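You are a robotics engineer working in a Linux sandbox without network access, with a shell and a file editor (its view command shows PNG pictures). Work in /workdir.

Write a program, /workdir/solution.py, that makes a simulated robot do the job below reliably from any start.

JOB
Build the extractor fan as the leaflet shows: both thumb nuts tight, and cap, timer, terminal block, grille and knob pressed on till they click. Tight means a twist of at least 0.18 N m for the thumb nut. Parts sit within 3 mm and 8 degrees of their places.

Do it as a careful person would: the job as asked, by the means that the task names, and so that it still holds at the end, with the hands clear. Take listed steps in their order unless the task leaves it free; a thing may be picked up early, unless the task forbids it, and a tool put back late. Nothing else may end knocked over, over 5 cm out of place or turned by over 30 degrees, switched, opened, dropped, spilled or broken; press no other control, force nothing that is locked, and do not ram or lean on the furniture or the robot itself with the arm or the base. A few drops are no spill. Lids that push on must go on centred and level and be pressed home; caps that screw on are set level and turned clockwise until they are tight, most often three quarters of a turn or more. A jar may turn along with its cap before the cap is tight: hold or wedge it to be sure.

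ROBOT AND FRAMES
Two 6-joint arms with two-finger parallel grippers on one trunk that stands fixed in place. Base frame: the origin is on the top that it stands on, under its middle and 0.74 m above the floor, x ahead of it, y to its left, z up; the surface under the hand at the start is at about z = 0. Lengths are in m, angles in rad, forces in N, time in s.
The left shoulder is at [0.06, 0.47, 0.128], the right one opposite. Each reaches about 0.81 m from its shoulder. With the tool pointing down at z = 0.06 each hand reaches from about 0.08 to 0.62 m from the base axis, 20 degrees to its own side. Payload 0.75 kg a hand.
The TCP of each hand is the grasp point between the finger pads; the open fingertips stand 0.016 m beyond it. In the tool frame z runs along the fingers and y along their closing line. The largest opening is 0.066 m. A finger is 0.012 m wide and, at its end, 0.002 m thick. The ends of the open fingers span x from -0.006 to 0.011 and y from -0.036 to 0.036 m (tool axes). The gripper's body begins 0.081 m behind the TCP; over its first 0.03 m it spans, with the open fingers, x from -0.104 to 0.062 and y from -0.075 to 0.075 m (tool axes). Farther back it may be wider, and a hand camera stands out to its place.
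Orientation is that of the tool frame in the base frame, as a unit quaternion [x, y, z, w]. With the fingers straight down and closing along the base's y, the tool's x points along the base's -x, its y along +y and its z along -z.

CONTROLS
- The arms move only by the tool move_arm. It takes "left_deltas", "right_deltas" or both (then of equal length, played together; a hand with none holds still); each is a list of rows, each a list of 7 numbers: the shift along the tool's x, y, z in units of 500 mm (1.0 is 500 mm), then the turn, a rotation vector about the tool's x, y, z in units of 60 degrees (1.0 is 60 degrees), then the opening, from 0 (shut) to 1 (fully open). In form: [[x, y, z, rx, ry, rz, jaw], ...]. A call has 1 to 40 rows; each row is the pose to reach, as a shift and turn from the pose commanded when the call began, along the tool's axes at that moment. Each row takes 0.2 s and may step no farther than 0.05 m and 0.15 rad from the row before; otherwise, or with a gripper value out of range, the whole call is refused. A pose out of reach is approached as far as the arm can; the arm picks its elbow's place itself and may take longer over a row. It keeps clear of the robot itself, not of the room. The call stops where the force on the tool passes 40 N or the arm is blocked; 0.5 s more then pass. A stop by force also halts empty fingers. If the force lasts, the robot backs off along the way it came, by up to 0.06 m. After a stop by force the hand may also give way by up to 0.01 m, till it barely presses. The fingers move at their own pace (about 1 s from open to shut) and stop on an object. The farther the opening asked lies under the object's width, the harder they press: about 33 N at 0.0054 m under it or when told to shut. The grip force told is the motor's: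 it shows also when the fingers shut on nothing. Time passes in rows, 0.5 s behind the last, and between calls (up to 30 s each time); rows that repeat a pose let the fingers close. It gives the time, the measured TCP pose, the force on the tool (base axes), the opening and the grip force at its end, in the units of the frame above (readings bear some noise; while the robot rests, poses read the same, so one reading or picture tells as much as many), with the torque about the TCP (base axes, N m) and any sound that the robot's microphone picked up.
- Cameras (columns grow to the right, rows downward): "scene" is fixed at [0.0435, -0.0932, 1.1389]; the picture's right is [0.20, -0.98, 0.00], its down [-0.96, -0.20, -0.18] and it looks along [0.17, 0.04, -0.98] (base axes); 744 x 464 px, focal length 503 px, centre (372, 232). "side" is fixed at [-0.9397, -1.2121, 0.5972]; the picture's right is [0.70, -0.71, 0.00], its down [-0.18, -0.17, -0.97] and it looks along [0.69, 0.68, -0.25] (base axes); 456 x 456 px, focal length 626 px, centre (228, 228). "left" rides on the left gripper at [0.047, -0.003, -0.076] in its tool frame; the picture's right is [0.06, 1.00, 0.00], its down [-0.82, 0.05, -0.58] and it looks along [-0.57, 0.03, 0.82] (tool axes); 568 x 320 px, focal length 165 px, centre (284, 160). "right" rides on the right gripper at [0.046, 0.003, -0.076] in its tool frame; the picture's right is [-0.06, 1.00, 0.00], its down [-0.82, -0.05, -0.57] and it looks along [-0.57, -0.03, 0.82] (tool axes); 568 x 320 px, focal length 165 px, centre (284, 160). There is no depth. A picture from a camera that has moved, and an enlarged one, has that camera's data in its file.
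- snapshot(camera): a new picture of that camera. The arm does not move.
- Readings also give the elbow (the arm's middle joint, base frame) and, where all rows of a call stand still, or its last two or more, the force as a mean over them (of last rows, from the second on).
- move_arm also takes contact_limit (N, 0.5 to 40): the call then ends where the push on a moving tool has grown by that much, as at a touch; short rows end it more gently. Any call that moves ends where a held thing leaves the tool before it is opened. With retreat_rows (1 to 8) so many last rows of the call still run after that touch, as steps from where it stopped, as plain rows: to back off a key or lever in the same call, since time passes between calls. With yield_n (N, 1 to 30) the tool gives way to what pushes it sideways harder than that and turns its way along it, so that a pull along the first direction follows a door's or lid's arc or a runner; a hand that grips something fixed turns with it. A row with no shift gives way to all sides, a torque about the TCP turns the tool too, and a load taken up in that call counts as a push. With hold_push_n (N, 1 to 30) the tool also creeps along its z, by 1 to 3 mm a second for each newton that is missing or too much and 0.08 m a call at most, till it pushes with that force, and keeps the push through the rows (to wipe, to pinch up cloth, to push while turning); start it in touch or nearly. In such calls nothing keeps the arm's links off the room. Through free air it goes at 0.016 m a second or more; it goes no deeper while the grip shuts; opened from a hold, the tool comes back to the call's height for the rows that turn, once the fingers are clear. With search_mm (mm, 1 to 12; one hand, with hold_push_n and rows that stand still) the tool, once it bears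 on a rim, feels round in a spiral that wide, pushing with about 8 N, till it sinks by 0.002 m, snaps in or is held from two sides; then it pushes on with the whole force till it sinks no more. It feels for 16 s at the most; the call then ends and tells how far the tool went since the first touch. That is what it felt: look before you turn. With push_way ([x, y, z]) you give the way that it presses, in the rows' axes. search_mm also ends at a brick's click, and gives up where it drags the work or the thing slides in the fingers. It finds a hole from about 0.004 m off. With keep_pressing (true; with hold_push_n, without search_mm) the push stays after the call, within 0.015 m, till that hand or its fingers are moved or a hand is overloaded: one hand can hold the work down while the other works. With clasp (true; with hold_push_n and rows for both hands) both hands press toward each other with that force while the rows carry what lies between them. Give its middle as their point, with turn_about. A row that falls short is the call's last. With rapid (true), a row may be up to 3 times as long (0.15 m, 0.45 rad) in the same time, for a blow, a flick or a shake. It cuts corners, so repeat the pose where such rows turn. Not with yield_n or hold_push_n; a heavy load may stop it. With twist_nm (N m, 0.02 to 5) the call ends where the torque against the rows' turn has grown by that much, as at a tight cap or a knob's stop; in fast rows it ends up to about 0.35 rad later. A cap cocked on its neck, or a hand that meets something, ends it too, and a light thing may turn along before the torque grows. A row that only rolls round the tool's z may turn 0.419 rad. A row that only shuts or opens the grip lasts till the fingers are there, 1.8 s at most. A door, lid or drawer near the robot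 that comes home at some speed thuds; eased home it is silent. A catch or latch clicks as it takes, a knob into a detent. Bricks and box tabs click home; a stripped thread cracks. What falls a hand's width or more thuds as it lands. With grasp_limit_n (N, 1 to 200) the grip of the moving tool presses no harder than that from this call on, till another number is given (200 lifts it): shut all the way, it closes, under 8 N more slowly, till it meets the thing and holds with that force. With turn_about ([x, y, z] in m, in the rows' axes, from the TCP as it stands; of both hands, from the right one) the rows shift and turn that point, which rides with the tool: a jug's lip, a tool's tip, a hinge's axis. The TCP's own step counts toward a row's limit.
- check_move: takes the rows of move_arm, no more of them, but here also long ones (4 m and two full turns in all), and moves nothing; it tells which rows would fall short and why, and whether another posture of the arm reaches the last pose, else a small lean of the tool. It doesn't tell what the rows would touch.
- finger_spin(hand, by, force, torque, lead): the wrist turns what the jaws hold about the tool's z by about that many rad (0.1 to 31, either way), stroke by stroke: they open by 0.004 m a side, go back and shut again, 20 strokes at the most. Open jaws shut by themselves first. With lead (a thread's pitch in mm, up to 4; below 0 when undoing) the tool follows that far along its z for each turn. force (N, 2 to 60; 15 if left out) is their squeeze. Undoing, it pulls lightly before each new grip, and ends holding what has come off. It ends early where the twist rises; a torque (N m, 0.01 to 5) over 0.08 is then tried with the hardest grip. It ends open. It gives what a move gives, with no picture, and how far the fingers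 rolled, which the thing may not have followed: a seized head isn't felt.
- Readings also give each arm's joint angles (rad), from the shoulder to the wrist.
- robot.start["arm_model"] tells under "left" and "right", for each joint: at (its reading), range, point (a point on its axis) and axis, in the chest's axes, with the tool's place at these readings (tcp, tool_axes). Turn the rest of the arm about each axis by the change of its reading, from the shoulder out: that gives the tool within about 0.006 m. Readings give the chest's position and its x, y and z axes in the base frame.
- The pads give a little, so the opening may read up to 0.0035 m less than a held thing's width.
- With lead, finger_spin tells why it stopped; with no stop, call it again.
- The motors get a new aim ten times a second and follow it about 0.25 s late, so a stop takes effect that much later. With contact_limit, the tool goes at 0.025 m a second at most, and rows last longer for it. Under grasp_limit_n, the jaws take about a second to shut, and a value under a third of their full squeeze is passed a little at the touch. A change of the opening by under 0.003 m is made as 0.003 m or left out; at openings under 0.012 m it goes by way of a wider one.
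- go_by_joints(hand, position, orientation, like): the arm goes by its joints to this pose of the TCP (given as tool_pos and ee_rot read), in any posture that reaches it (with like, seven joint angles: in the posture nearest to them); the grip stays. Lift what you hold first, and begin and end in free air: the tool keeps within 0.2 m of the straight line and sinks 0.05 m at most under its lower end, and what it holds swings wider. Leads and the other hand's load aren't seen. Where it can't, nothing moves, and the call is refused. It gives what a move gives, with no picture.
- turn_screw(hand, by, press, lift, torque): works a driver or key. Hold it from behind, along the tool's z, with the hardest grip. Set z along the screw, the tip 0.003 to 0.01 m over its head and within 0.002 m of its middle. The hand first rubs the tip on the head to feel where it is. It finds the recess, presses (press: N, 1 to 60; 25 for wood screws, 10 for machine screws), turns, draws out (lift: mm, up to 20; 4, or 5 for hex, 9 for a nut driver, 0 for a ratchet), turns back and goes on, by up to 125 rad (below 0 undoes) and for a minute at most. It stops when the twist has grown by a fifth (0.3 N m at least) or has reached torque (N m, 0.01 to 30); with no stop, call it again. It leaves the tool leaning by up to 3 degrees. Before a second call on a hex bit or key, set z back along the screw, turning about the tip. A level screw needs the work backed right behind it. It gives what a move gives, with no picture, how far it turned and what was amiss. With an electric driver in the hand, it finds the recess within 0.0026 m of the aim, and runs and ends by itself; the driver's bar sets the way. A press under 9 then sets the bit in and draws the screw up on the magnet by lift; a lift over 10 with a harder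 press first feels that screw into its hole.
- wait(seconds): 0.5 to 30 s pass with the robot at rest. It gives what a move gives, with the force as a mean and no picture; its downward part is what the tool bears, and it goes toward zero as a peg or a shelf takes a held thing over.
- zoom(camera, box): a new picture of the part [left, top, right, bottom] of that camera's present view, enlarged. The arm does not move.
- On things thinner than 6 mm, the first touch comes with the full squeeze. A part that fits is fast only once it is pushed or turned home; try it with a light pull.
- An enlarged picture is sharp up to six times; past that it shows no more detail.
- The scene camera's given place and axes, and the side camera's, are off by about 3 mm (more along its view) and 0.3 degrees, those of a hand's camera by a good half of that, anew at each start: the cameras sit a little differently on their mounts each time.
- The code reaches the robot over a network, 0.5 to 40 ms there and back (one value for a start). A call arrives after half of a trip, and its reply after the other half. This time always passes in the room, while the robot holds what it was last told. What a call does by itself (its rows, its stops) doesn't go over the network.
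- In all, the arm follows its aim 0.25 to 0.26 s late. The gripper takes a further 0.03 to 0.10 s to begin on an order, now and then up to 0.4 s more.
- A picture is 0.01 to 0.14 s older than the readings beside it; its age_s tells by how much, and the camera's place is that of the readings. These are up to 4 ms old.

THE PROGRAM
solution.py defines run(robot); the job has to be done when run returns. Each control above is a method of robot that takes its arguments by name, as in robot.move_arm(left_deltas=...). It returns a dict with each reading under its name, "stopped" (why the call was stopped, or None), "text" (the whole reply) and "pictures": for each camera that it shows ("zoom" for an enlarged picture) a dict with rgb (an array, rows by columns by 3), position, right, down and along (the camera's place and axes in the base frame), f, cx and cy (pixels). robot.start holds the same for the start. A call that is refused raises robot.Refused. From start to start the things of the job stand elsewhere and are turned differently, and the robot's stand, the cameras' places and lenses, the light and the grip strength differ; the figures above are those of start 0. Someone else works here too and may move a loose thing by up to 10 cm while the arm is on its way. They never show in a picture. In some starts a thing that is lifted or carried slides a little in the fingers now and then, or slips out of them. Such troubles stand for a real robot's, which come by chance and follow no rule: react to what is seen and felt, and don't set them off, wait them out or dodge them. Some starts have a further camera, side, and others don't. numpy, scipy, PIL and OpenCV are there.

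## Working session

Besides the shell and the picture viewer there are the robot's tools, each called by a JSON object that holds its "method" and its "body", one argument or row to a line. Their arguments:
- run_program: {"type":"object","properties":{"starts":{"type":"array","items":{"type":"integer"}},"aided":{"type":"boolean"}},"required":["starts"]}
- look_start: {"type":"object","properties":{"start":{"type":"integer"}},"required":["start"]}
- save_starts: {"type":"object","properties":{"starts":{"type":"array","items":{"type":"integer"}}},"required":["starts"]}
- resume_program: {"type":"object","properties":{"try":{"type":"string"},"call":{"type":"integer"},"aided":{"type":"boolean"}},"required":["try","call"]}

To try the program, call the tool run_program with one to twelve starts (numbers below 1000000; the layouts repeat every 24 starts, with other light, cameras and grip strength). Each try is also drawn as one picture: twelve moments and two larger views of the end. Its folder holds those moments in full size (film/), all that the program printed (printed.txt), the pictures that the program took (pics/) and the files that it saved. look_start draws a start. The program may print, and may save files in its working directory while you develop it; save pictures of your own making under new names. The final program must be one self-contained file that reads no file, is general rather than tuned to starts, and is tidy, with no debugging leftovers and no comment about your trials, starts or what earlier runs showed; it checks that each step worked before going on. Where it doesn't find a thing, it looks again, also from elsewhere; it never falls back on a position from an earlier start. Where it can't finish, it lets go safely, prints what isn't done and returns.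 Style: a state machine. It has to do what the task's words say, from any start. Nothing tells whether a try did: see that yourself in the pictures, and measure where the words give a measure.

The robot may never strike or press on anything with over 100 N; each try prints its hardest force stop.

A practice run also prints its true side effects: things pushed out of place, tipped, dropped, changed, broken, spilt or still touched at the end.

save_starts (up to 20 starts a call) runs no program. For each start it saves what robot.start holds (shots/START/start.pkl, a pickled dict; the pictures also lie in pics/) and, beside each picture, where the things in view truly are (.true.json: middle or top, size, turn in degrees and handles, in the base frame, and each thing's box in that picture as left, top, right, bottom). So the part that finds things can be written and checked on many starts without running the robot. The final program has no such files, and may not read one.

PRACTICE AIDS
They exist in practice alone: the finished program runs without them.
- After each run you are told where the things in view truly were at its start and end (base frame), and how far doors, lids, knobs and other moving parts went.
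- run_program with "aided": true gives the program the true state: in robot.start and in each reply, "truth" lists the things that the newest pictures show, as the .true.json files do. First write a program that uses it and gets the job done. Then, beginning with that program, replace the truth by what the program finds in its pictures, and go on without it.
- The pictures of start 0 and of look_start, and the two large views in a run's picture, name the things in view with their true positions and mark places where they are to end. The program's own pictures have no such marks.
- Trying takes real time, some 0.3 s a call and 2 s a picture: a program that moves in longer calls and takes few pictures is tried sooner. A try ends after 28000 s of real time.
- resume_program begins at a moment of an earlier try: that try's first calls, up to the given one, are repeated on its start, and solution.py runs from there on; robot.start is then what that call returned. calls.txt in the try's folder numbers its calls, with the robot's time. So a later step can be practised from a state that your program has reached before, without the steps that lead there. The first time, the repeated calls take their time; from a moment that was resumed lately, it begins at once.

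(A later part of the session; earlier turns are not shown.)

View /workdir/runs/002_start0/pics/003_zoom.png

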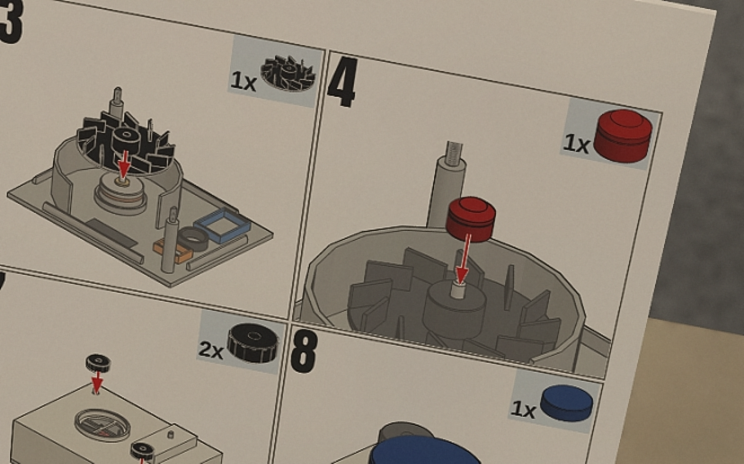

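View /workdir/runs/002_start0/pics/005_zoom.png

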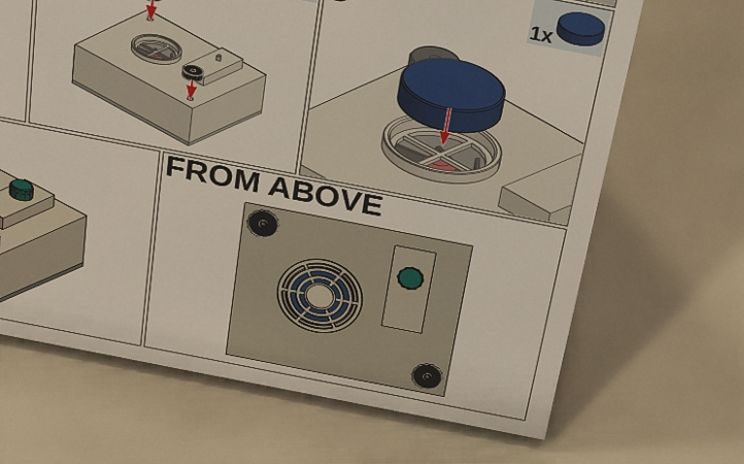

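View /workdir/runs/002_start0/pics/006_zoom.png

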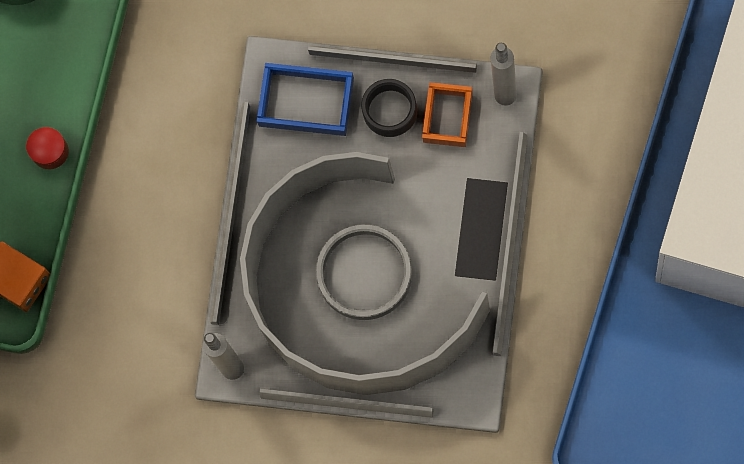

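View /workdir/runs/002_start0/pics/007_zoom.png

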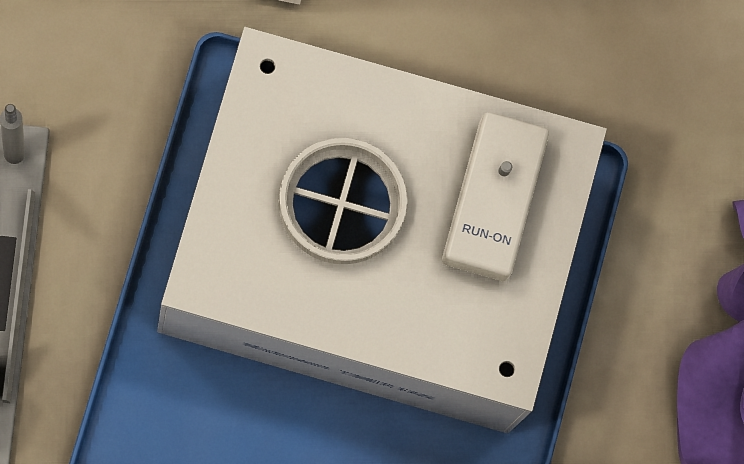

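View /workdir/runs/002_start0/pics/008_zoom.png

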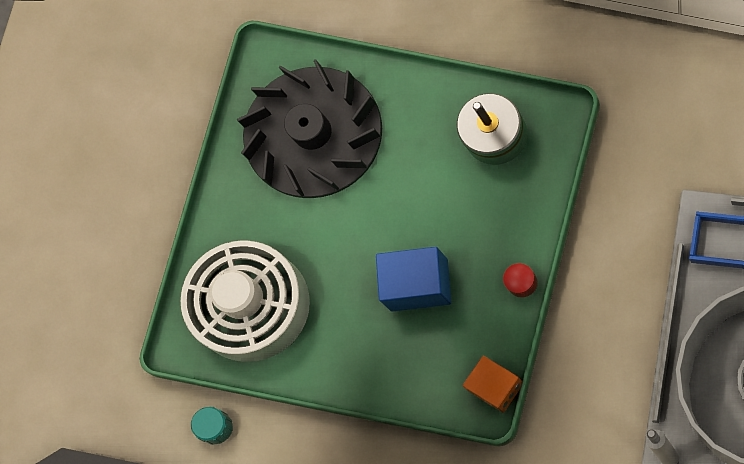

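View /workdir/runs/002_start0/pics/009_zoom.png

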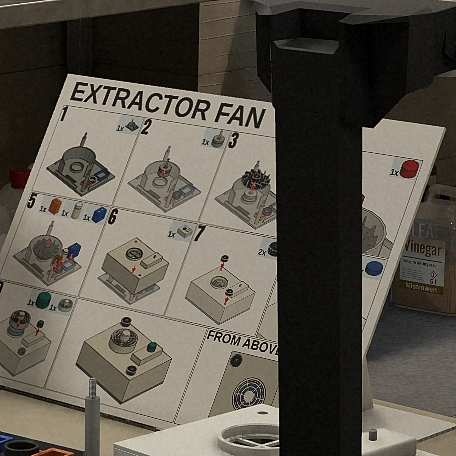

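View /workdir/runs/002_start0/film.png

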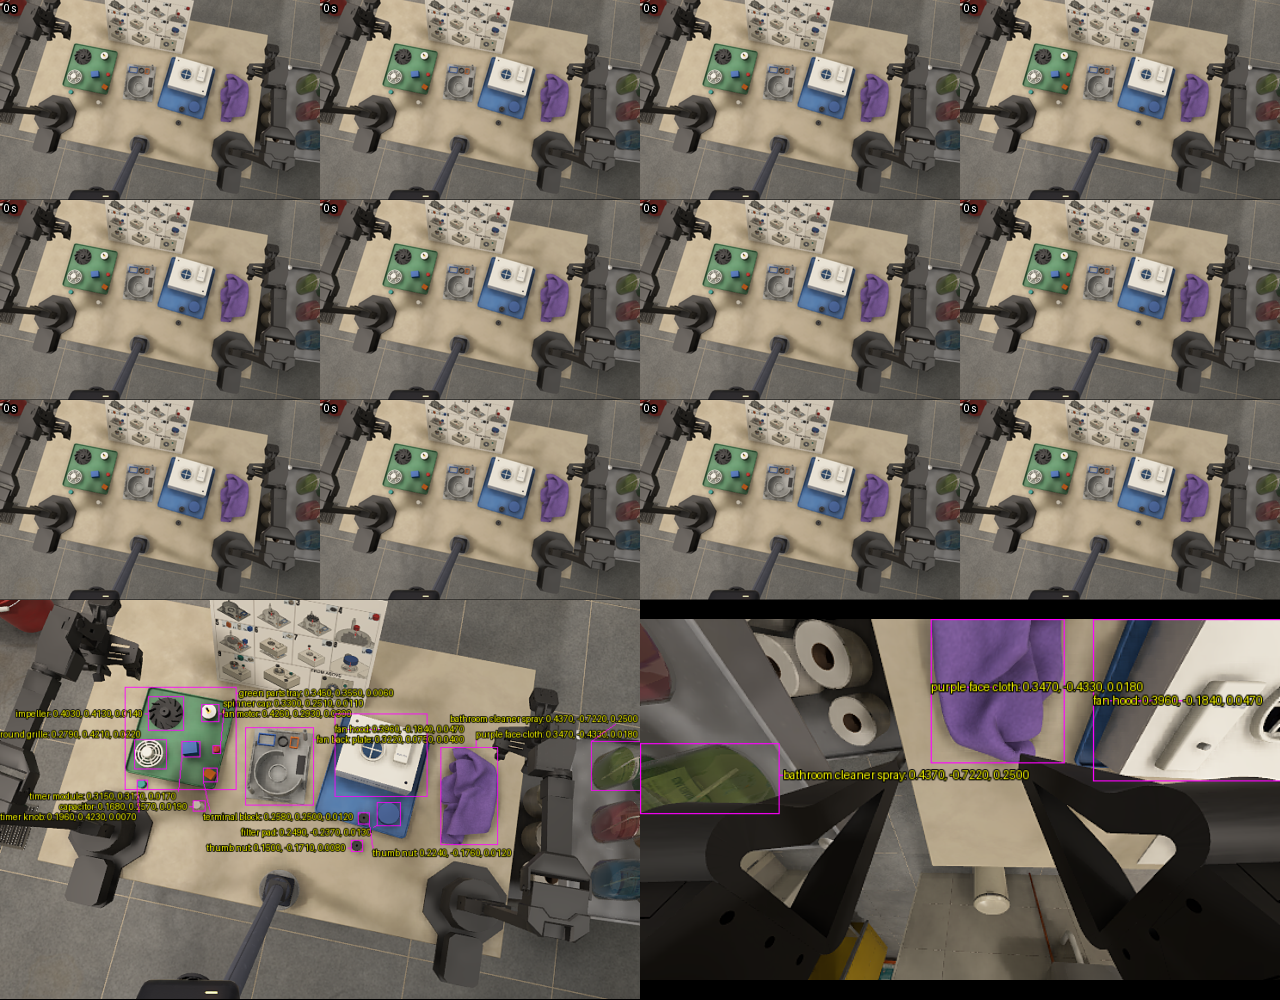

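```bash
cd /workdir; cat > /tmp/a.py <<'EOF'
import pickle, json, numpy as np
from PIL import Image
ims=[]
for s in range(20):
    st=pickle.load(open(f'shots/{s}/start.pkl','rb'))
    tr=json.load(open(f'shots/{s}/pics/000_scene.true.json'))['things']
    p=st['pictures']['scene']
    print(s, list(st['pictures']), 'cam',p['position'],p['right'],p['along'],p['f'],p['rgb'].shape, st['left_tool_pos'],st['right_tool_pos'],st['chest position'], st['arm_model']['left']['point'][1])
    for t in tr:
        print('    ',t['name'],t.get('centre'),t.get('size'),t.get('yaw'),t.get('tilt'),t.get('foot_top_z'))
    ims.append(p['rgb'])
for k in range(0,20,4):
    a=np.vstack([np.hstack(ims[k:k+2]),np.hstack(ims[k+2:k+4])])
    Image.fromarray(a).save(f'/tmp/m{k//4}.png')
EOF
python3 /tmp/a.py
```

```text
0 ['scene', 'right', 'left', 'side'] cam [ 0.0435 -0.0932  1.1389] [ 0.203  -0.9792  0.    ] [ 0.1745  0.0362 -0.984 ] 503.2 (464, 744, 3) [0.3969, 0.4232, 0.2573] [0.3958, -0.4692, 0.2034] [-0.0, -0.0, 0.1282] [0.06, 0.47, 0.0]
     fan back plate [0.322, 0.075, 0.04] [0.2, 0.16, 0.08] 5.0 0 [0.0, 0.08]
     fan motor [0.426, 0.293, 0.03] [0.042, 0.042, 0.051] 31.0 0 [0.004, 0.055]
     impeller [0.403, 0.413, 0.014] [0.092, 0.092, 0.019] -90.0 0 [0.004, 0.023]
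     capacitor [0.168, 0.257, 0.019] [0.022, 0.022, 0.038] 132.0 0 [0.0, 0.038]
     fan hood [0.396, -0.184, 0.047] [0.2, 0.16, 0.085] -95.0 0 [0.004, 0.089]
     filter pad [0.249, -0.237, 0.013] [0.058, 0.058, 0.017] -95.0 0 [0.004, 0.021]
     spinner cap [0.33, 0.251, 0.011] [0.02, 0.02, 0.014] 60.0 0 [0.004, 0.018]
     timer module [0.315, 0.317, 0.017] [0.026, 0.04, 0.032] -70.0 90 [0.004, 0.03]
     terminal block [0.258, 0.25, 0.012] [0.024, 0.016, 0.028] -20.0 90 [0.004, 0.02]
     thumb nut [0.15, -0.171, 0.008] [0.026, 0.026, 0.015] 99.0 0 [0.0, 0.015]
     thumb nut [0.224, -0.176, 0.012] [0.026, 0.026, 0.015] -31.0 0 [0.004, 0.019]
     round grille [0.279, 0.421, 0.022] [0.075, 0.075, 0.035] -90.0 0 [0.004, 0.039]
     timer knob [0.196, 0.423, 0.007] [0.022, 0.022, 0.014] 125.0 0 [0.0, 0.014]
     purple face cloth [0.347, -0.433, 0.018] None None None None
     bathroom cleaner spray [0.437, -0.722, 0.25] [0.094, 0.06, 0.28] -8.0 0 [0.11, 0.39]
     green parts tray [0.345, 0.355, 0.006] [0.25, 0.25, 0.012] -90.0 0 [0.0, 0.012]
1 ['scene', 'right', 'left', 'side'] cam [ 0.2586 -0.0463  1.1762] [0.9323 0.3617 0.    ] [-0.0485  0.1249 -0.991 ] 493.7 (464, 744, 3) [0.3748, 0.4361, 0.2663] [0.3956, -0.47, 0.2036] [0.0001, -0.0001, 0.1278] [0.06, 0.47, 0.0]
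     fan back plate [0.397, 0.138, 0.04] [0.2, 0.16, 0.08] -167.0 0 [0.0, 0.08]
     fan motor [0.437, 0.349, 0.03] [0.042, 0.042, 0.051] -90.0 0 [0.004, 0.055]
     impeller [0.419, 0.482, 0.014] [0.092, 0.092, 0.019] -90.0 0 [0.004, 0.023]
     capacitor [0.186, 0.36, 0.019] [0.022, 0.022, 0.038] -42.0 0 [0.0, 0.038]
     fan hood [0.407, -0.124, 0.047] [0.2, 0.16, 0.085] -90.0 0 [0.004, 0.089]
     filter pad [0.264, -0.189, 0.013] [0.058, 0.058, 0.017] -90.0 0 [0.004, 0.021]
     spinner cap [0.44, 0.4, 0.011] [0.02, 0.02, 0.014] -9.0 0 [0.004, 0.018]
     timer module [0.357, 0.338, 0.02] [0.026, 0.04, 0.032] -90.0 0 [0.004, 0.036]
     terminal block [0.202, 0.306, 0.008] [0.024, 0.016, 0.028] -116.0 90 [0.0, 0.016]
     thumb nut [0.173, -0.148, 0.008] [0.026, 0.026, 0.015] 17.0 0 [0.0, 0.015]
     thumb nut [0.232, -0.126, 0.012] [0.026, 0.026, 0.015] 148.0 0 [0.004, 0.019]
     round grille [0.279, 0.498, 0.022] [0.075, 0.075, 0.035] -42.0 0 [0.004, 0.039]
     timer knob [0.33, 0.416, 0.011] [0.022, 0.022, 0.014] -14.0 0 [0.004, 0.018]
     bathroom cleaner spray [0.437, -0.672, 0.25] [0.094, 0.06, 0.28] -8.0 0 [0.11, 0.39]
     purple face cloth [0.347, -0.383, 0.018] None None None None
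     sanitiser spray [0.308, -0.681, 0.25] [0.094, 0.06, 0.28] -5.0 0 [0.11, 0.39]
2 ['scene', 'right', 'left', 'side'] cam [-0.0508  0.0839  1.1105] [-0.2187 -0.9758  0.    ] [ 0.2303 -0.0516 -0.9717] 507.8 (464, 744, 3) [0.2994, 0.3589, 0.3153] [0.3953, -0.4694, 0.2034] [-0.0002, -0.0002, 0.128] [0.06, 0.47, 0.0]
     fan back plate [0.325, 0.096, 0.04] [0.2, 0.16, 0.08] -74.0 0 [0.0, 0.08]
     fan motor [0.42, 0.28, 0.03] [0.042, 0.042, 0.051] -90.0 0 [0.004, 0.055]
     impeller [0.403, 0.413, 0.014] [0.092, 0.092, 0.019] -90.0 0 [0.004, 0.023]
     capacitor [0.166, 0.307, 0.019] [0.022, 0.022, 0.038] -161.0 0 [0.0, 0.038]
     fan hood [0.4, -0.175, 0.047] [0.2, 0.16, 0.085] -90.0 0 [0.004, 0.089]
     filter pad [0.083, -0.176, 0.009] [0.058, 0.058, 0.017] 136.0 0 [0.0, 0.017]
     spinner cap [0.29, 0.291, 0.011] [0.02, 0.02, 0.014] -83.0 0 [0.004, 0.018]
     timer module [0.34, 0.27, 0.02] [0.026, 0.04, 0.032] -90.0 0 [0.004, 0.036]
     terminal block [0.237, 0.332, 0.012] [0.024, 0.016, 0.028] 170.0 90 [0.004, 0.02]
     thumb nut [0.157, -0.136, 0.008] [0.026, 0.026, 0.015] -90.0 0 [0.0, 0.015]
     thumb nut [0.24, -0.167, 0.012] [0.026, 0.026, 0.015] 8.0 0 [0.004, 0.019]
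     round grille [0.28, 0.434, 0.022] [0.075, 0.075, 0.035] -52.0 0 [0.004, 0.039]
     timer knob [0.198, 0.407, 0.007] [0.022, 0.022, 0.014] 34.0 0 [0.0, 0.014]
     purple face cloth [0.347, -0.433, 0.018] None None None None
     bathroom cleaner spray [0.437, -0.722, 0.25] [0.094, 0.06, 0.28] -8.0 0 [0.11, 0.39]
     sanitiser spray [0.308, -0.731, 0.25] [0.094, 0.06, 0.28] -5.0 0 [0.11, 0.39]
3 ['scene', 'right', 'left', 'side'] cam [-0.1303  0.0933  1.095 ] [-0.1132 -0.9936  0.    ] [ 0.3149 -0.0359 -0.9484] 537.9 (464, 744, 3) [0.3229, 0.4258, 0.2933] [0.3958, -0.4698, 0.2038] [0.0002, -0.0002, 0.128] [0.06, 0.47, 0.0]
     fan back plate [0.264, 0.093, 0.04] [0.2, 0.16, 0.08] -156.0 0 [0.0, 0.08]
     fan motor [0.414, 0.3, 0.03] [0.042, 0.042, 0.051] -94.0 0 [0.004, 0.055]
     impeller [0.406, 0.434, 0.014] [0.092, 0.092, 0.019] -94.0 0 [0.004, 0.023]
     capacitor [0.168, 0.351, 0.019] [0.022, 0.022, 0.038] 52.0 0 [0.0, 0.038]
     fan hood [0.409, -0.171, 0.047] [0.2, 0.16, 0.085] -90.0 0 [0.004, 0.089]
     filter pad [0.267, -0.236, 0.013] [0.058, 0.058, 0.017] -90.0 0 [0.004, 0.021]
     spinner cap [0.363, 0.354, 0.011] [0.02, 0.02, 0.014] -94.0 0 [0.004, 0.018]
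     timer module [0.305, 0.303, 0.017] [0.026, 0.04, 0.032] -68.0 90 [0.004, 0.03]
     terminal block [0.169, 0.284, 0.008] [0.024, 0.016, 0.028] -37.0 90 [0.0, 0.016]
     thumb nut [0.179, -0.072, 0.008] [0.026, 0.026, 0.015] -89.0 0 [0.0, 0.015]
     thumb nut [0.189, -0.149, 0.008] [0.026, 0.026, 0.015] -49.0 0 [0.0, 0.015]
     round grille [0.283, 0.45, 0.022] [0.075, 0.075, 0.035] -94.0 0 [0.004, 0.039]
     timer knob [0.313, 0.362, 0.011] [0.022, 0.022, 0.014] -94.0 0 [0.004, 0.018]
     purple face cloth [0.347, -0.433, 0.018] None None None None
     bathroom cleaner spray [0.437, -0.722, 0.25] [0.094, 0.06, 0.28] -8.0 0 [0.11, 0.39]
     sanitiser spray [0.308, -0.731, 0.25] [0.094, 0.06, 0.28] -5.0 0 [0.11, 0.39]
4 ['scene', 'right', 'left', 'side'] cam [-0.127  -0.0686  1.4657] [ 0.0927 -0.9957  0.    ] [ 0.2587  0.0241 -0.9656] 637.4 (464, 744, 3) [0.2987, 0.3695, 0.3318] [0.3954, -0.4691, 0.2038] [0.0, 0.0, 0.1281] [0.06, 0.47, 0.0]
     fan back plate [0.396, 0.079, 0.04] [0.2, 0.16, 0.08] 171.0 0 [0.0, 0.08]
     fan motor [0.421, 0.3, 0.03] [0.042, 0.042, 0.051] -89.0 0 [0.004, 0.055]
     impeller [0.401, 0.433, 0.014] [0.092, 0.092, 0.019] -89.0 0 [0.004, 0.023]
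     capacitor [0.176, 0.289, 0.019] [0.022, 0.022, 0.038] 118.0 0 [0.0, 0.038]
     fan hood [0.4, -0.175, 0.047] [0.2, 0.16, 0.085] -90.0 0 [0.004, 0.089]
     filter pad [0.258, -0.24, 0.013] [0.058, 0.058, 0.017] -90.0 0 [0.004, 0.021]
     spinner cap [0.415, 0.359, 0.011] [0.02, 0.02, 0.014] -12.0 0 [0.004, 0.018]
     timer module [0.355, 0.293, 0.017] [0.026, 0.04, 0.032] -70.0 90 [0.004, 0.03]
     terminal block [0.276, 0.278, 0.012] [0.024, 0.016, 0.028] -166.0 90 [0.004, 0.02]
     thumb nut [0.166, -0.197, 0.008] [0.026, 0.026, 0.015] -135.0 0 [0.0, 0.015]
     thumb nut [0.152, -0.09, 0.008] [0.026, 0.026, 0.015] 147.0 0 [0.0, 0.015]
     round grille [0.292, 0.426, 0.022] [0.075, 0.075, 0.035] 12.0 0 [0.004, 0.039]
     timer knob [0.315, 0.353, 0.011] [0.022, 0.022, 0.014] -89.0 0 [0.004, 0.018]
     purple face cloth [0.347, -0.433, 0.018] None None None None
     bathroom cleaner spray [0.437, -0.722, 0.25] [0.094, 0.06, 0.28] -8.0 0 [0.11, 0.39]
     sanitiser spray [0.308, -0.731, 0.25] [0.094, 0.06, 0.28] -5.0 0 [0.11, 0.39]
5 ['scene', 'right', 'left', 'side'] cam [ 0.0483 -0.0512  1.1273] [ 0.0357 -0.9994  0.    ] [ 0.2139  0.0076 -0.9768] 631.3 (464, 744, 3) [0.3432, 0.4784, 0.3363] [0.3957, -0.47, 0.2033] [0.0001, 0.0002, 0.128] [0.06, 0.47, 0.0]
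     fan back plate [0.29, 0.1, 0.04] [0.2, 0.16, 0.08] -26.0 0 [0.0, 0.08]
     fan motor [0.439, 0.29, 0.03] [0.042, 0.042, 0.051] -87.0 0 [0.004, 0.055]
     impeller [0.416, 0.423, 0.014] [0.092, 0.092, 0.019] -87.0 0 [0.004, 0.023]
     capacitor [0.285, 0.274, 0.023] [0.022, 0.022, 0.038] -87.0 0 [0.004, 0.042]
     fan hood [0.4, -0.175, 0.047] [0.2, 0.16, 0.085] -90.0 0 [0.004, 0.089]
     filter pad [0.258, -0.24, 0.013] [0.058, 0.058, 0.017] -90.0 0 [0.004, 0.021]
     spinner cap [0.382, 0.338, 0.011] [0.02, 0.02, 0.014] -87.0 0 [0.004, 0.018]
     timer module [0.36, 0.277, 0.02] [0.026, 0.04, 0.032] -87.0 0 [0.004, 0.036]
     terminal block [0.196, 0.296, 0.008] [0.024, 0.016, 0.028] 95.0 90 [0.0, 0.016]
     thumb nut [0.24, -0.149, 0.012] [0.026, 0.026, 0.015] 41.0 0 [0.004, 0.019]
     thumb nut [0.16, -0.101, 0.008] [0.026, 0.026, 0.015] 24.0 0 [0.0, 0.015]
     round grille [0.292, 0.425, 0.022] [0.075, 0.075, 0.035] -87.0 0 [0.004, 0.039]
     timer knob [0.313, 0.332, 0.011] [0.022, 0.022, 0.014] -116.0 0 [0.004, 0.018]
     purple face cloth [0.347, -0.433, 0.018] None None None None
     bathroom cleaner spray [0.437, -0.722, 0.25] [0.094, 0.06, 0.28] -8.0 0 [0.11, 0.39]
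     sanitiser spray [0.308, -0.731, 0.25] [0.094, 0.06, 0.28] -5.0 0 [0.11, 0.39]
6 ['scene', 'right', 'left', 'side'] cam [0.0524 0.0833 1.174 ] [-0.211  -0.9775  0.    ] [ 0.1771 -0.0382 -0.9835] 629.6 (464, 744, 3) [0.3738, 0.4101, 0.3017] [0.3955, -0.4704, 0.2035] [-0.0001, -0.0001, 0.1279] [0.06, 0.47, 0.0]
     fan back plate [0.357, 0.142, 0.04] [0.2, 0.16, 0.08] 19.0 0 [0.0, 0.08]
     fan motor [0.42, 0.33, 0.03] [0.042, 0.042, 0.051] -90.0 0 [0.004, 0.055]
     impeller [0.418, 0.48, 0.014] [0.092, 0.092, 0.019] -125.0 0 [0.004, 0.023]
     capacitor [0.265, 0.32, 0.023] [0.022, 0.022, 0.038] -90.0 0 [0.004, 0.042]
     fan hood [0.408, -0.116, 0.047] [0.2, 0.16, 0.085] -87.0 0 [0.004, 0.089]
     filter pad [0.27, -0.19, 0.013] [0.058, 0.058, 0.017] -87.0 0 [0.004, 0.021]
     spinner cap [0.364, 0.353, 0.011] [0.02, 0.02, 0.014] 0.0 0 [0.004, 0.018]
     timer module [0.313, 0.334, 0.017] [0.026, 0.04, 0.032] -18.0 90 [0.004, 0.03]
     terminal block [0.169, 0.376, 0.008] [0.024, 0.016, 0.028] 24.0 90 [0.0, 0.016]
     thumb nut [0.187, -0.153, 0.008] [0.026, 0.026, 0.015] -41.0 0 [0.0, 0.015]
     thumb nut [0.165, -0.038, 0.008] [0.026, 0.026, 0.015] -161.0 0 [0.0, 0.015]
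     round grille [0.279, 0.471, 0.022] [0.075, 0.075, 0.035] -90.0 0 [0.004, 0.039]
     timer knob [0.315, 0.385, 0.011] [0.022, 0.022, 0.014] -90.0 0 [0.004, 0.018]
     bathroom cleaner spray [0.437, -0.672, 0.25] [0.094, 0.06, 0.28] -8.0 0 [0.11, 0.39]
     purple face cloth [0.347, -0.383, 0.018] None None None None
     sanitiser spray [0.308, -0.681, 0.25] [0.094, 0.06, 0.28] -5.0 0 [0.11, 0.39]
7 ['scene', 'right', 'left', 'side'] cam [ 0.0163 -0.2835  1.0928] [ 0.759 -0.651  0.   ] [ 0.2526  0.2945 -0.9217] 526.1 (464, 744, 3) [0.2792, 0.3606, 0.3186] [0.3955, -0.4707, 0.2031] [0.0, 0.0002, 0.1281] [0.06, 0.47, 0.0]
     fan back plate [0.316, 0.084, 0.04] [0.2, 0.16, 0.08] 19.0 0 [0.0, 0.08]
     fan motor [0.42, 0.288, 0.03] [0.042, 0.042, 0.051] -96.0 0 [0.004, 0.055]
     impeller [0.418, 0.423, 0.014] [0.092, 0.092, 0.019] -96.0 0 [0.004, 0.023]
     capacitor [0.177, 0.279, 0.019] [0.022, 0.022, 0.038] -172.0 0 [0.0, 0.038]
     fan hood [0.4, -0.175, 0.047] [0.2, 0.16, 0.085] -90.0 0 [0.004, 0.089]
     filter pad [0.258, -0.248, 0.013] [0.058, 0.058, 0.017] -27.0 0 [0.004, 0.021]
     spinner cap [0.371, 0.344, 0.011] [0.02, 0.02, 0.014] -96.0 0 [0.004, 0.018]
     timer module [0.336, 0.301, 0.017] [0.026, 0.04, 0.032] -26.0 90 [0.004, 0.03]
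     terminal block [0.268, 0.278, 0.012] [0.024, 0.016, 0.028] 11.0 90 [0.004, 0.02]
     thumb nut [0.156, -0.122, 0.008] [0.026, 0.026, 0.015] 166.0 0 [0.0, 0.015]
     thumb nut [0.169, -0.068, 0.008] [0.026, 0.026, 0.015] 145.0 0 [0.0, 0.015]
     round grille [0.296, 0.445, 0.022] [0.075, 0.075, 0.035] -96.0 0 [0.004, 0.039]
     timer knob [0.304, 0.369, 0.011] [0.022, 0.022, 0.014] 168.0 0 [0.004, 0.018]
     purple face cloth [0.347, -0.433, 0.018] None None None None
     bathroom cleaner spray [0.437, -0.722, 0.25] [0.094, 0.06, 0.28] -8.0 0 [0.11, 0.39]
     green parts tray [0.354, 0.371, 0.006] [0.25, 0.25, 0.012] -96.0 0 [0.0, 0.012]
8 ['scene', 'right', 'left', 'side'] cam [ 0.056  -0.2931  1.1118] [ 0.9169 -0.3992  0.    ] [ 0.1605  0.3686 -0.9156] 637.4 (464, 744, 3) [0.3521, 0.4096, 0.2826] [0.3954, -0.4695, 0.2036] [0.0001, -0.0, 0.1279] [0.06, 0.47, 0.0]
     fan back plate [0.384, 0.124, 0.04] [0.2, 0.16, 0.08] 0.0 0 [0.0, 0.08]
     fan motor [0.425, 0.335, 0.03] [0.042, 0.042, 0.051] -89.0 0 [0.004, 0.055]
     impeller [0.406, 0.467, 0.014] [0.092, 0.092, 0.019] -89.0 0 [0.004, 0.023]
     capacitor [0.18, 0.315, 0.019] [0.022, 0.022, 0.038] -164.0 0 [0.0, 0.038]
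     fan hood [0.409, -0.132, 0.047] [0.2, 0.16, 0.085] -90.0 0 [0.004, 0.089]
     filter pad [0.267, -0.197, 0.013] [0.058, 0.058, 0.017] -90.0 0 [0.004, 0.021]
     spinner cap [0.369, 0.384, 0.011] [0.02, 0.02, 0.014] -89.0 0 [0.004, 0.018]
     timer module [0.345, 0.323, 0.02] [0.026, 0.04, 0.032] -89.0 0 [0.004, 0.036]
     terminal block [0.244, 0.378, 0.012] [0.024, 0.016, 0.028] 24.0 90 [0.004, 0.02]
     thumb nut [0.184, -0.084, 0.008] [0.026, 0.026, 0.015] -37.0 0 [0.0, 0.015]
     thumb nut [0.253, -0.061, 0.012] [0.026, 0.026, 0.015] -141.0 0 [0.004, 0.019]
     round grille [0.282, 0.473, 0.022] [0.075, 0.075, 0.035] -89.0 0 [0.004, 0.039]
     timer knob [0.319, 0.388, 0.011] [0.022, 0.022, 0.014] -89.0 0 [0.004, 0.018]
     bathroom cleaner spray [0.437, -0.672, 0.25] [0.094, 0.06, 0.28] -8.0 0 [0.11, 0.39]
     purple face cloth [0.347, -0.383, 0.018] None None None None
     sanitiser spray [0.308, -0.681, 0.25] [0.094, 0.06, 0.28] -5.0 0 [0.11, 0.39]
9 ['scene', 'right', 'left', 'side'] cam [-0.0916 -0.1545  1.0855] [ 0.3905 -0.9206  0.    ] [ 0.3839  0.1629 -0.9089] 581.3 (464, 744, 3) [0.3309, 0.3705, 0.2856] [0.3955, -0.4707, 0.2034] [0.0, 0.0, 0.1278] [0.06, 0.47, 0.0]
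     fan back plate [0.383, 0.076, 0.04] [0.2, 0.16, 0.08] 10.0 0 [0.0, 0.08]
     fan motor [0.42, 0.28, 0.03] [0.042, 0.042, 0.051] -90.0 0 [0.004, 0.055]
     impeller [0.403, 0.413, 0.014] [0.092, 0.092, 0.019] -90.0 0 [0.004, 0.023]
     capacitor [0.174, 0.319, 0.019] [0.022, 0.022, 0.038] 111.0 0 [0.0, 0.038]
     fan hood [0.401, -0.186, 0.047] [0.2, 0.16, 0.085] -95.0 0 [0.004, 0.089]
     filter pad [0.254, -0.238, 0.013] [0.058, 0.058, 0.017] -95.0 0 [0.004, 0.021]
     spinner cap [0.435, 0.332, 0.011] [0.02, 0.02, 0.014] 126.0 0 [0.004, 0.018]
     timer module [0.325, 0.322, 0.017] [0.026, 0.04, 0.032] -62.0 90 [0.004, 0.03]
     terminal block [0.279, 0.329, 0.012] [0.024, 0.016, 0.028] 56.0 90 [0.004, 0.02]
     thumb nut [0.269, -0.089, 0.012] [0.026, 0.026, 0.015] -95.0 0 [0.004, 0.019]
     thumb nut [0.191, -0.164, 0.008] [0.026, 0.026, 0.015] 121.0 0 [0.0, 0.015]
     round grille [0.279, 0.421, 0.022] [0.075, 0.075, 0.035] -90.0 0 [0.004, 0.039]
     timer knob [0.195, 0.402, 0.007] [0.022, 0.022, 0.014] -105.0 0 [0.0, 0.014]
< truncated lines 168-173 >
...5]
     impeller [0.421, 0.434, 0.014] [0.092, 0.092, 0.019] 77.0 0 [0.004, 0.023]
     capacitor [0.172, 0.326, 0.019] [0.022, 0.022, 0.038] -65.0 0 [0.0, 0.038]
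     fan hood [0.4, -0.175, 0.047] [0.2, 0.16, 0.085] -90.0 0 [0.004, 0.089]
     filter pad [0.258, -0.24, 0.013] [0.058, 0.058, 0.017] -90.0 0 [0.004, 0.021]
     spinner cap [0.371, 0.339, 0.011] [0.02, 0.02, 0.014] -95.0 0 [0.004, 0.018]
     timer module [0.341, 0.281, 0.02] [0.026, 0.04, 0.032] -95.0 0 [0.004, 0.036]
     terminal block [0.177, 0.367, 0.008] [0.024, 0.016, 0.028] 1.0 90 [0.0, 0.016]
     thumb nut [0.162, -0.066, 0.008] [0.026, 0.026, 0.015] -1.0 0 [0.0, 0.015]
     thumb nut [0.178, -0.213, 0.008] [0.026, 0.026, 0.015] 178.0 0 [0.0, 0.015]
     round grille [0.294, 0.437, 0.022] [0.075, 0.075, 0.035] -95.0 0 [0.004, 0.039]
     timer knob [0.322, 0.348, 0.011] [0.022, 0.022, 0.014] -95.0 0 [0.004, 0.018]
     purple face cloth [0.347, -0.433, 0.018] None None None None
     bathroom cleaner spray [0.437, -0.722, 0.25] [0.094, 0.06, 0.28] -8.0 0 [0.11, 0.39]
     sanitiser spray [0.308, -0.731, 0.25] [0.094, 0.06, 0.28] -5.0 0 [0.11, 0.39]
11 ['scene', 'right', 'left', 'side'] cam [ 0.0521 -0.3008  1.1002] [ 0.9111 -0.4121  0.    ] [ 0.1593  0.3521 -0.9223] 637.4 (464, 744, 3) [0.2688, 0.3212, 0.3609] [0.3956, -0.4691, 0.2038] [0.0001, 0.0002, 0.128] [0.06, 0.47, 0.0]
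     fan back plate [0.277, 0.097, 0.04] [0.2, 0.16, 0.08] 152.0 0 [0.0, 0.08]
     fan motor [0.432, 0.306, 0.03] [0.042, 0.042, 0.051] 129.0 0 [0.004, 0.055]
     impeller [0.414, 0.419, 0.014] [0.092, 0.092, 0.019] -86.0 0 [0.004, 0.023]
     capacitor [0.172, 0.343, 0.019] [0.022, 0.022, 0.038] 73.0 0 [0.0, 0.038]
     fan hood [0.408, -0.182, 0.047] [0.2, 0.16, 0.085] -92.0 0 [0.004, 0.089]
     filter pad [0.263, -0.242, 0.013] [0.058, 0.058, 0.017] -92.0 0 [0.004, 0.021]
     spinner cap [0.396, 0.249, 0.011] [0.02, 0.02, 0.014] -22.0 0 [0.004, 0.018]
     timer module [0.34, 0.27, 0.02] [0.026, 0.04, 0.032] -90.0 0 [0.004, 0.036]
     terminal block [0.175, 0.292, 0.008] [0.024, 0.016, 0.028] -167.0 90 [0.0, 0.016]
     thumb nut [0.16, -0.098, 0.008] [0.026, 0.026, 0.015] -164.0 0 [0.0, 0.015]
     thumb nut [0.241, -0.14, 0.012] [0.026, 0.026, 0.015] 136.0 0 [0.004, 0.019]
     round grille [0.279, 0.421, 0.022] [0.075, 0.075, 0.035] -90.0 0 [0.004, 0.039]
     timer knob [0.323, 0.328, 0.011] [0.022, 0.022, 0.014] 85.0 0 [0.004, 0.018]
     purple face cloth [0.347, -0.433, 0.018] None None None None
     bathroom cleaner spray [0.437, -0.722, 0.25] [0.094, 0.06, 0.28] -8.0 0 [0.11, 0.39]
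     sanitiser spray [0.308, -0.731, 0.25] [0.094, 0.06, 0.28] -5.0 0 [0.11, 0.39]
12 ['scene', 'right', 'left', 'side'] cam [ 0.0105 -0.1497  1.1244] [ 0.4445 -0.8958  0.    ] [ 0.2405  0.1194 -0.9633] 526.7 (464, 744, 3) [0.3105, 0.4693, 0.2529] [0.3958, -0.4702, 0.2037] [-0.0001, -0.0003, 0.1281] [0.06, 0.47, 0.0]
     fan back plate [0.402, 0.086, 0.04] [0.2, 0.16, 0.08] -88.0 0 [0.0, 0.08]
     fan motor [0.416, 0.322, 0.03] [0.042, 0.042, 0.051] 89.0 0 [0.004, 0.055]
     impeller [0.403, 0.428, 0.014] [0.092, 0.092, 0.019] -89.0 0 [0.004, 0.023]
     capacitor [0.282, 0.351, 0.023] [0.022, 0.022, 0.038] -87.0 0 [0.004, 0.042]
     fan hood [0.4, -0.175, 0.047] [0.2, 0.16, 0.085] -90.0 0 [0.004, 0.089]
     filter pad [0.258, -0.24, 0.013] [0.058, 0.058, 0.017] -90.0 0 [0.004, 0.021]
     spinner cap [0.365, 0.33, 0.011] [0.02, 0.02, 0.014] -90.0 0 [0.004, 0.018]
     timer module [0.318, 0.259, 0.017] [0.026, 0.04, 0.032] -64.0 90 [0.004, 0.03]
     terminal block [0.196, 0.357, 0.008] [0.024, 0.016, 0.028] 77.0 90 [0.0, 0.016]
     thumb nut [0.167, -0.093, 0.008] [0.026, 0.026, 0.015] -117.0 0 [0.0, 0.015]
     thumb nut [0.162, -0.206, 0.008] [0.026, 0.026, 0.015] 20.0 0 [0.0, 0.015]
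     round grille [0.279, 0.421, 0.022] [0.075, 0.075, 0.035] -90.0 0 [0.004, 0.039]
     timer knob [0.188, 0.491, 0.007] [0.022, 0.022, 0.014] 106.0 0 [0.0, 0.014]
     purple face cloth [0.347, -0.433, 0.018] None None None None
     bathroom cleaner spray [0.437, -0.722, 0.25] [0.094, 0.06, 0.28] -8.0 0 [0.11, 0.39]
     sanitiser spray [0.308, -0.731, 0.25] [0.094, 0.06, 0.28] -5.0 0 [0.11, 0.39]
13 ['scene', 'right', 'left', 'side'] cam [ 0.0604 -0.1987  1.1219] [ 0.6418 -0.7669  0.    ] [ 0.182   0.1523 -0.9714] 467.7 (464, 744, 3) [0.424, 0.4081, 0.2567] [0.3956, -0.47, 0.2029] [0.0, -0.0, 0.1278] [0.06, 0.47, 0.0]
     fan back plate [0.376, 0.084, 0.04] [0.2, 0.16, 0.08] 23.0 0 [0.0, 0.08]
     fan motor [0.42, 0.28, 0.03] [0.042, 0.042, 0.051] -90.0 0 [0.004, 0.055]
     impeller [0.403, 0.413, 0.014] [0.092, 0.092, 0.019] -90.0 0 [0.004, 0.023]
     capacitor [0.271, 0.321, 0.023] [0.022, 0.022, 0.038] -178.0 0 [0.004, 0.042]
     fan hood [0.4, -0.175, 0.047] [0.2, 0.16, 0.085] -90.0 0 [0.004, 0.089]
     filter pad [0.258, -0.24, 0.013] [0.058, 0.058, 0.017] -90.0 0 [0.004, 0.021]
     spinner cap [0.351, 0.244, 0.011] [0.02, 0.02, 0.014] -81.0 0 [0.004, 0.018]
     timer module [0.43, 0.332, 0.017] [0.026, 0.04, 0.032] -10.0 90 [0.004, 0.03]
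     terminal block [0.203, 0.331, 0.008] [0.024, 0.016, 0.028] -111.0 90 [0.0, 0.016]
     thumb nut [0.165, -0.214, 0.008] [0.026, 0.026, 0.015] 54.0 0 [0.0, 0.015]
     thumb nut [0.272, -0.106, 0.012] [0.026, 0.026, 0.015] 14.0 0 [0.004, 0.019]
     round grille [0.279, 0.421, 0.022] [0.075, 0.075, 0.035] -90.0 0 [0.004, 0.039]
     timer knob [0.315, 0.335, 0.011] [0.022, 0.022, 0.014] -90.0 0 [0.004, 0.018]
     purple face cloth [0.347, -0.433, 0.018] None None None None
     bathroom cleaner spray [0.437, -0.722, 0.25] [0.094, 0.06, 0.28] -8.0 0 [0.11, 0.39]
     green parts tray [0.345, 0.355, 0.006] [0.25, 0.25, 0.012] -90.0 0 [0.0, 0.012]
14 ['scene', 'right', 'left', 'side'] cam [-0.0266 -0.0727  1.0973] [ 0.1199 -0.9928  0.    ] [ 0.3319  0.0401 -0.9425] 627.3 (464, 744, 3) [0.3849, 0.4351, 0.2523] [0.3959, -0.47, 0.2037] [0.0001, -0.0002, 0.128] [0.06, 0.47, 0.0]
     fan back plate [0.299, 0.087, 0.04] [0.2, 0.16, 0.08] 94.0 0 [0.0, 0.08]
     fan motor [0.431, 0.288, 0.03] [0.042, 0.042, 0.051] -89.0 0 [0.004, 0.055]
     impeller [0.412, 0.421, 0.014] [0.092, 0.092, 0.019] -89.0 0 [0.004, 0.023]
     capacitor [0.276, 0.277, 0.023] [0.022, 0.022, 0.038] -89.0 0 [0.004, 0.042]
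     fan hood [0.408, -0.173, 0.047] [0.2, 0.16, 0.085] -89.0 0 [0.004, 0.089]
     filter pad [0.268, -0.241, 0.013] [0.058, 0.058, 0.017] -89.0 0 [0.004, 0.021]
     spinner cap [0.426, 0.348, 0.011] [0.02, 0.02, 0.014] 171.0 0 [0.004, 0.018]
     timer module [0.351, 0.278, 0.02] [0.026, 0.04, 0.032] -89.0 0 [0.004, 0.036]
     terminal block [0.26, 0.316, 0.012] [0.024, 0.016, 0.028] 42.0 90 [0.004, 0.02]
     thumb nut [0.296, -0.082, 0.012] [0.026, 0.026, 0.015] -84.0 0 [0.004, 0.019]
     thumb nut [0.187, -0.067, 0.008] [0.026, 0.026, 0.015] 102.0 0 [0.0, 0.015]
     round grille [0.288, 0.428, 0.022] [0.075, 0.075, 0.035] -89.0 0 [0.004, 0.039]
     timer knob [0.32, 0.355, 0.011] [0.022, 0.022, 0.014] 90.0 0 [0.004, 0.018]
     purple face cloth [0.347, -0.433, 0.018] None None None None
     bathroom cleaner spray [0.437, -0.722, 0.25] [0.094, 0.06, 0.28] -8.0 0 [0.11, 0.39]
     green parts tray [0.355, 0.363, 0.006] [0.25, 0.25, 0.012] -89.0 0 [0.0, 0.012]
15 ['scene', 'right', 'left', 'side'] cam [-0.1349  0.1537  1.0882] [-0.275  -0.9614  0.    ] [ 0.3808 -0.1089 -0.9182] 637.4 (464, 744, 3) [0.2738, 0.3169, 0.3497] [0.3961, -0.4698, 0.2039] [-0.0001, 0.0, 0.1279] [0.06, 0.47, 0.0]
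     fan back plate [0.412, 0.098, 0.04] [0.2, 0.16, 0.08] -86.0 0 [0.0, 0.08]
     fan motor [0.42, 0.28, 0.03] [0.042, 0.042, 0.051] -90.0 0 [0.004, 0.055]
     impeller [0.403, 0.413, 0.014] [0.092, 0.092, 0.019] -90.0 0 [0.004, 0.023]
     capacitor [0.265, 0.27, 0.023] [0.022, 0.022, 0.038] -90.0 0 [0.004, 0.042]
     fan hood [0.4, -0.175, 0.047] [0.2, 0.16, 0.085] -90.0 0 [0.004, 0.089]
     filter pad [0.258, -0.24, 0.013] [0.058, 0.058, 0.017] -90.0 0 [0.004, 0.021]
     spinner cap [0.365, 0.33, 0.011] [0.02, 0.02, 0.014] -90.0 0 [0.004, 0.018]
     timer module [0.34, 0.27, 0.02] [0.026, 0.04, 0.032] -90.0 0 [0.004, 0.036]
     terminal block [0.179, 0.278, 0.008] [0.024, 0.016, 0.028] 136.0 90 [0.0, 0.016]
     thumb nut [0.166, -0.21, 0.008] [0.026, 0.026, 0.015] 49.0 0 [0.0, 0.015]
     thumb nut [0.165, -0.076, 0.008] [0.026, 0.026, 0.015] -7.0 0 [0.0, 0.015]
     round grille [0.287, 0.387, 0.022] [0.075, 0.075, 0.035] -45.0 0 [0.004, 0.039]
     timer knob [0.307, 0.491, 0.007] [0.022, 0.022, 0.014] 58.0 0 [0.0, 0.014]
     purple face cloth [0.347, -0.433, 0.018] None None None None
     bathroom cleaner spray [0.437, -0.722, 0.25] [0.094, 0.06, 0.28] -8.0 0 [0.11, 0.39]
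     sanitiser spray [0.308, -0.731, 0.25] [0.094, 0.06, 0.28] -5.0 0 [0.11, 0.39]
16 ['scene', 'right', 'left', 'side'] cam [ 0.0607 -0.1726  1.1255] [ 0.6426 -0.7662  0.    ] [ 0.2015  0.169  -0.9648] 476.4 (464, 744, 3) [0.3368, 0.4055, 0.3374] [0.396, -0.4698, 0.2039] [-0.0002, 0.0001, 0.1281] [0.06, 0.47, 0.0]
     fan back plate [0.383, 0.075, 0.04] [0.2, 0.16, 0.08] 170.0 0 [0.0, 0.08]
     fan motor [0.42, 0.28, 0.03] [0.042, 0.042, 0.051] -90.0 0 [0.004, 0.055]
     impeller [0.403, 0.413, 0.014] [0.092, 0.092, 0.019] -90.0 0 [0.004, 0.023]
     capacitor [0.181, 0.283, 0.019] [0.022, 0.022, 0.038] 151.0 0 [0.0, 0.038]
     fan hood [0.4, -0.175, 0.047] [0.2, 0.16, 0.085] -90.0 0 [0.004, 0.089]
     filter pad [0.258, -0.24, 0.013] [0.058, 0.058, 0.017] -90.0 0 [0.004, 0.021]
     spinner cap [0.375, 0.337, 0.011] [0.02, 0.02, 0.014] 167.0 0 [0.004, 0.018]
     timer module [0.331, 0.259, 0.017] [0.026, 0.04, 0.032] -60.0 90 [0.004, 0.03]
     terminal block [0.243, 0.329, 0.012] [0.024, 0.016, 0.028] -86.0 90 [0.004, 0.02]
     thumb nut [0.165, -0.148, 0.008] [0.026, 0.026, 0.015] 122.0 0 [0.0, 0.015]
     thumb nut [0.156, -0.209, 0.008] [0.026, 0.026, 0.015] -17.0 0 [0.0, 0.015]
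     round grille [0.279, 0.421, 0.022] [0.075, 0.075, 0.035] -90.0 0 [0.004, 0.039]
     timer knob [0.199, 0.382, 0.007] [0.022, 0.022, 0.014] 129.0 0 [0.0, 0.014]
     purple face cloth [0.347, -0.433, 0.018] None None None None
     bathroom cleaner spray [0.437, -0.722, 0.25] [0.094, 0.06, 0.28] -8.0 0 [0.11, 0.39]
     sanitiser spray [0.308, -0.731, 0.25] [0.094, 0.06, 0.28] -5.0 0 [0.11, 0.39]
17 ['scene', 'right', 'left', 'side'] cam [0.0646 0.0076 1.1218] [-0.0555 -0.9985  0.    ] [ 0.1954 -0.0109 -0.9807] 630.6 (464, 744, 3) [0.3573, 0.4009, 0.2825] [0.3954, -0.4711, 0.2035] [0.0, -0.0001, 0.128] [0.06, 0.47, 0.0]
     fan back plate [0.34, 0.087, 0.04] [0.2, 0.16, 0.08] -95.0 0 [0.0, 0.08]
     fan motor [0.42, 0.28, 0.03] [0.042, 0.042, 0.051] -90.0 0 [0.004, 0.055]
     impeller [0.403, 0.413, 0.014] [0.092, 0.092, 0.019] -90.0 0 [0.004, 0.023]
     capacitor [0.259, 0.258, 0.023] [0.022, 0.022, 0.038] -60.0 0 [0.004, 0.042]
     fan hood [0.41, -0.166, 0.047] [0.2, 0.16, 0.085] -86.0 0 [0.004, 0.089]
     filter pad [0.273, -0.241, 0.013] [0.058, 0.058, 0.017] -86.0 0 [0.004, 0.021]
     spinner cap [0.394, 0.336, 0.011] [0.02, 0.02, 0.014] 175.0 0 [0.004, 0.018]
     timer module [0.324, 0.263, 0.017] [0.026, 0.04, 0.032] -79.0 90 [0.004, 0.03]
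     terminal block [0.195, 0.336, 0.008] [0.024, 0.016, 0.028] -97.0 90 [0.0, 0.016]
     thumb nut [0.277, -0.124, 0.012] [0.026, 0.026, 0.015] -163.0 0 [0.004, 0.019]
     thumb nut [0.176, -0.126, 0.008] [0.026, 0.026, 0.015] -84.0 0 [0.0, 0.015]
     round grille [0.286, 0.412, 0.022] [0.075, 0.075, 0.035] 88.0 0 [0.004, 0.039]
     timer knob [0.315, 0.335, 0.011] [0.022, 0.022, 0.014] -90.0 0 [0.004, 0.018]
     purple face cloth [0.347, -0.433, 0.018] None None None None
     bathroom cleaner spray [0.437, -0.722, 0.25] [0.094, 0.06, 0.28] -8.0 0 [0.11, 0.39]
     green parts tray [0.345, 0.355, 0.006] [0.25, 0.25, 0.012] -90.0 0 [0.0, 0.012]
18 ['scene', 'right', 'left', 'side'] cam [-0.1225  0.0327  1.0626] [-0.1118 -0.9937  0.    ] [ 0.3742 -0.0421 -0.9264] 637.4 (464, 744, 3) [0.2764, 0.3139, 0.3238] [0.3957, -0.4705, 0.2037] [0.0, -0.0001, 0.1279] [0.06, 0.47, 0.0]
     fan back plate [0.288, 0.105, 0.04] [0.2, 0.16, 0.08] -90.0 0 [0.0, 0.08]
     fan motor [0.42, 0.28, 0.03] [0.042, 0.042, 0.051] -90.0 0 [0.004, 0.055]
     impeller [0.388, 0.417, 0.014] [0.092, 0.092, 0.019] -84.0 0 [0.004, 0.023]
     capacitor [0.249, 0.325, 0.023] [0.022, 0.022, 0.038] 75.0 0 [0.004, 0.042]
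     fan hood [0.392, -0.178, 0.047] [0.2, 0.16, 0.085] -89.0 0 [0.004, 0.089]
     filter pad [0.251, -0.245, 0.013] [0.058, 0.058, 0.017] -89.0 0 [0.004, 0.021]
     spinner cap [0.365, 0.33, 0.011] [0.02, 0.02, 0.014] -90.0 0 [0.004, 0.018]
     timer module [0.329, 0.279, 0.017] [0.026, 0.04, 0.032] -62.0 90 [0.004, 0.03]
     terminal block [0.198, 0.291, 0.008] [0.024, 0.016, 0.028] -82.0 90 [0.0, 0.016]
     thumb nut [0.275, -0.094, 0.012] [0.026, 0.026, 0.015] 125.0 0 [0.004, 0.019]
     thumb nut [0.154, -0.174, 0.008] [0.026, 0.026, 0.015] -4.0 0 [0.0, 0.015]
     round grille [0.279, 0.421, 0.022] [0.075, 0.075, 0.035] -90.0 0 [0.004, 0.039]
     timer knob [0.329, 0.335, 0.011] [0.022, 0.022, 0.014] -170.0 0 [0.004, 0.018]
     purple face cloth [0.347, -0.433, 0.018] None None None None
     bathroom cleaner spray [0.437, -0.722, 0.25] [0.094, 0.06, 0.28] -8.0 0 [0.11, 0.39]
     sanitiser spray [0.308, -0.731, 0.25] [0.094, 0.06, 0.28] -5.0 0 [0.11, 0.39]
19 ['scene', 'right', 'left', 'side'] cam [ 0.0332 -0.2311  1.1074] [ 0.6596 -0.7517  0.    ] [ 0.2673  0.2345 -0.9347] 523.7 (464, 744, 3) [0.2624, 0.4064, 0.3258] [0.3956, -0.4696, 0.2035] [-0.0001, -0.0, 0.1281] [0.06, 0.47, 0.0]
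     fan back plate [0.359, 0.073, 0.04] [0.2, 0.16, 0.08] -9.0 0 [0.0, 0.08]
     fan motor [0.42, 0.28, 0.03] [0.042, 0.042, 0.051] -90.0 0 [0.004, 0.055]
     impeller [0.403, 0.413, 0.014] [0.092, 0.092, 0.019] -90.0 0 [0.004, 0.023]
     capacitor [0.258, 0.325, 0.023] [0.022, 0.022, 0.038] 132.0 0 [0.004, 0.042]
     fan hood [0.4, -0.175, 0.047] [0.2, 0.16, 0.085] -90.0 0 [0.004, 0.089]
     filter pad [0.258, -0.24, 0.013] [0.058, 0.058, 0.017] -90.0 0 [0.004, 0.021]
     spinner cap [0.454, 0.329, 0.011] [0.02, 0.02, 0.014] -133.0 0 [0.004, 0.018]
     timer module [0.354, 0.262, 0.017] [0.026, 0.04, 0.032] -47.0 90 [0.004, 0.03]
     terminal block [0.179, 0.32, 0.008] [0.024, 0.016, 0.028] 3.0 90 [0.0, 0.016]
     thumb nut [0.171, -0.071, 0.008] [0.026, 0.026, 0.015] -25.0 0 [0.0, 0.015]
     thumb nut [0.186, -0.147, 0.008] [0.026, 0.026, 0.015] 126.0 0 [0.0, 0.015]
     round grille [0.279, 0.421, 0.022] [0.075, 0.075, 0.035] -90.0 0 [0.004, 0.039]
     timer knob [0.326, 0.345, 0.011] [0.022, 0.022, 0.014] 13.0 0 [0.004, 0.018]
     purple face cloth [0.347, -0.433, 0.018] None None None None
     bathroom cleaner spray [0.437, -0.722, 0.25] [0.094, 0.06, 0.28] -8.0 0 [0.11, 0.39]
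     sanitiser spray [0.308, -0.731, 0.25] [0.094, 0.06, 0.28] -5.0 0 [0.11, 0.39]
```

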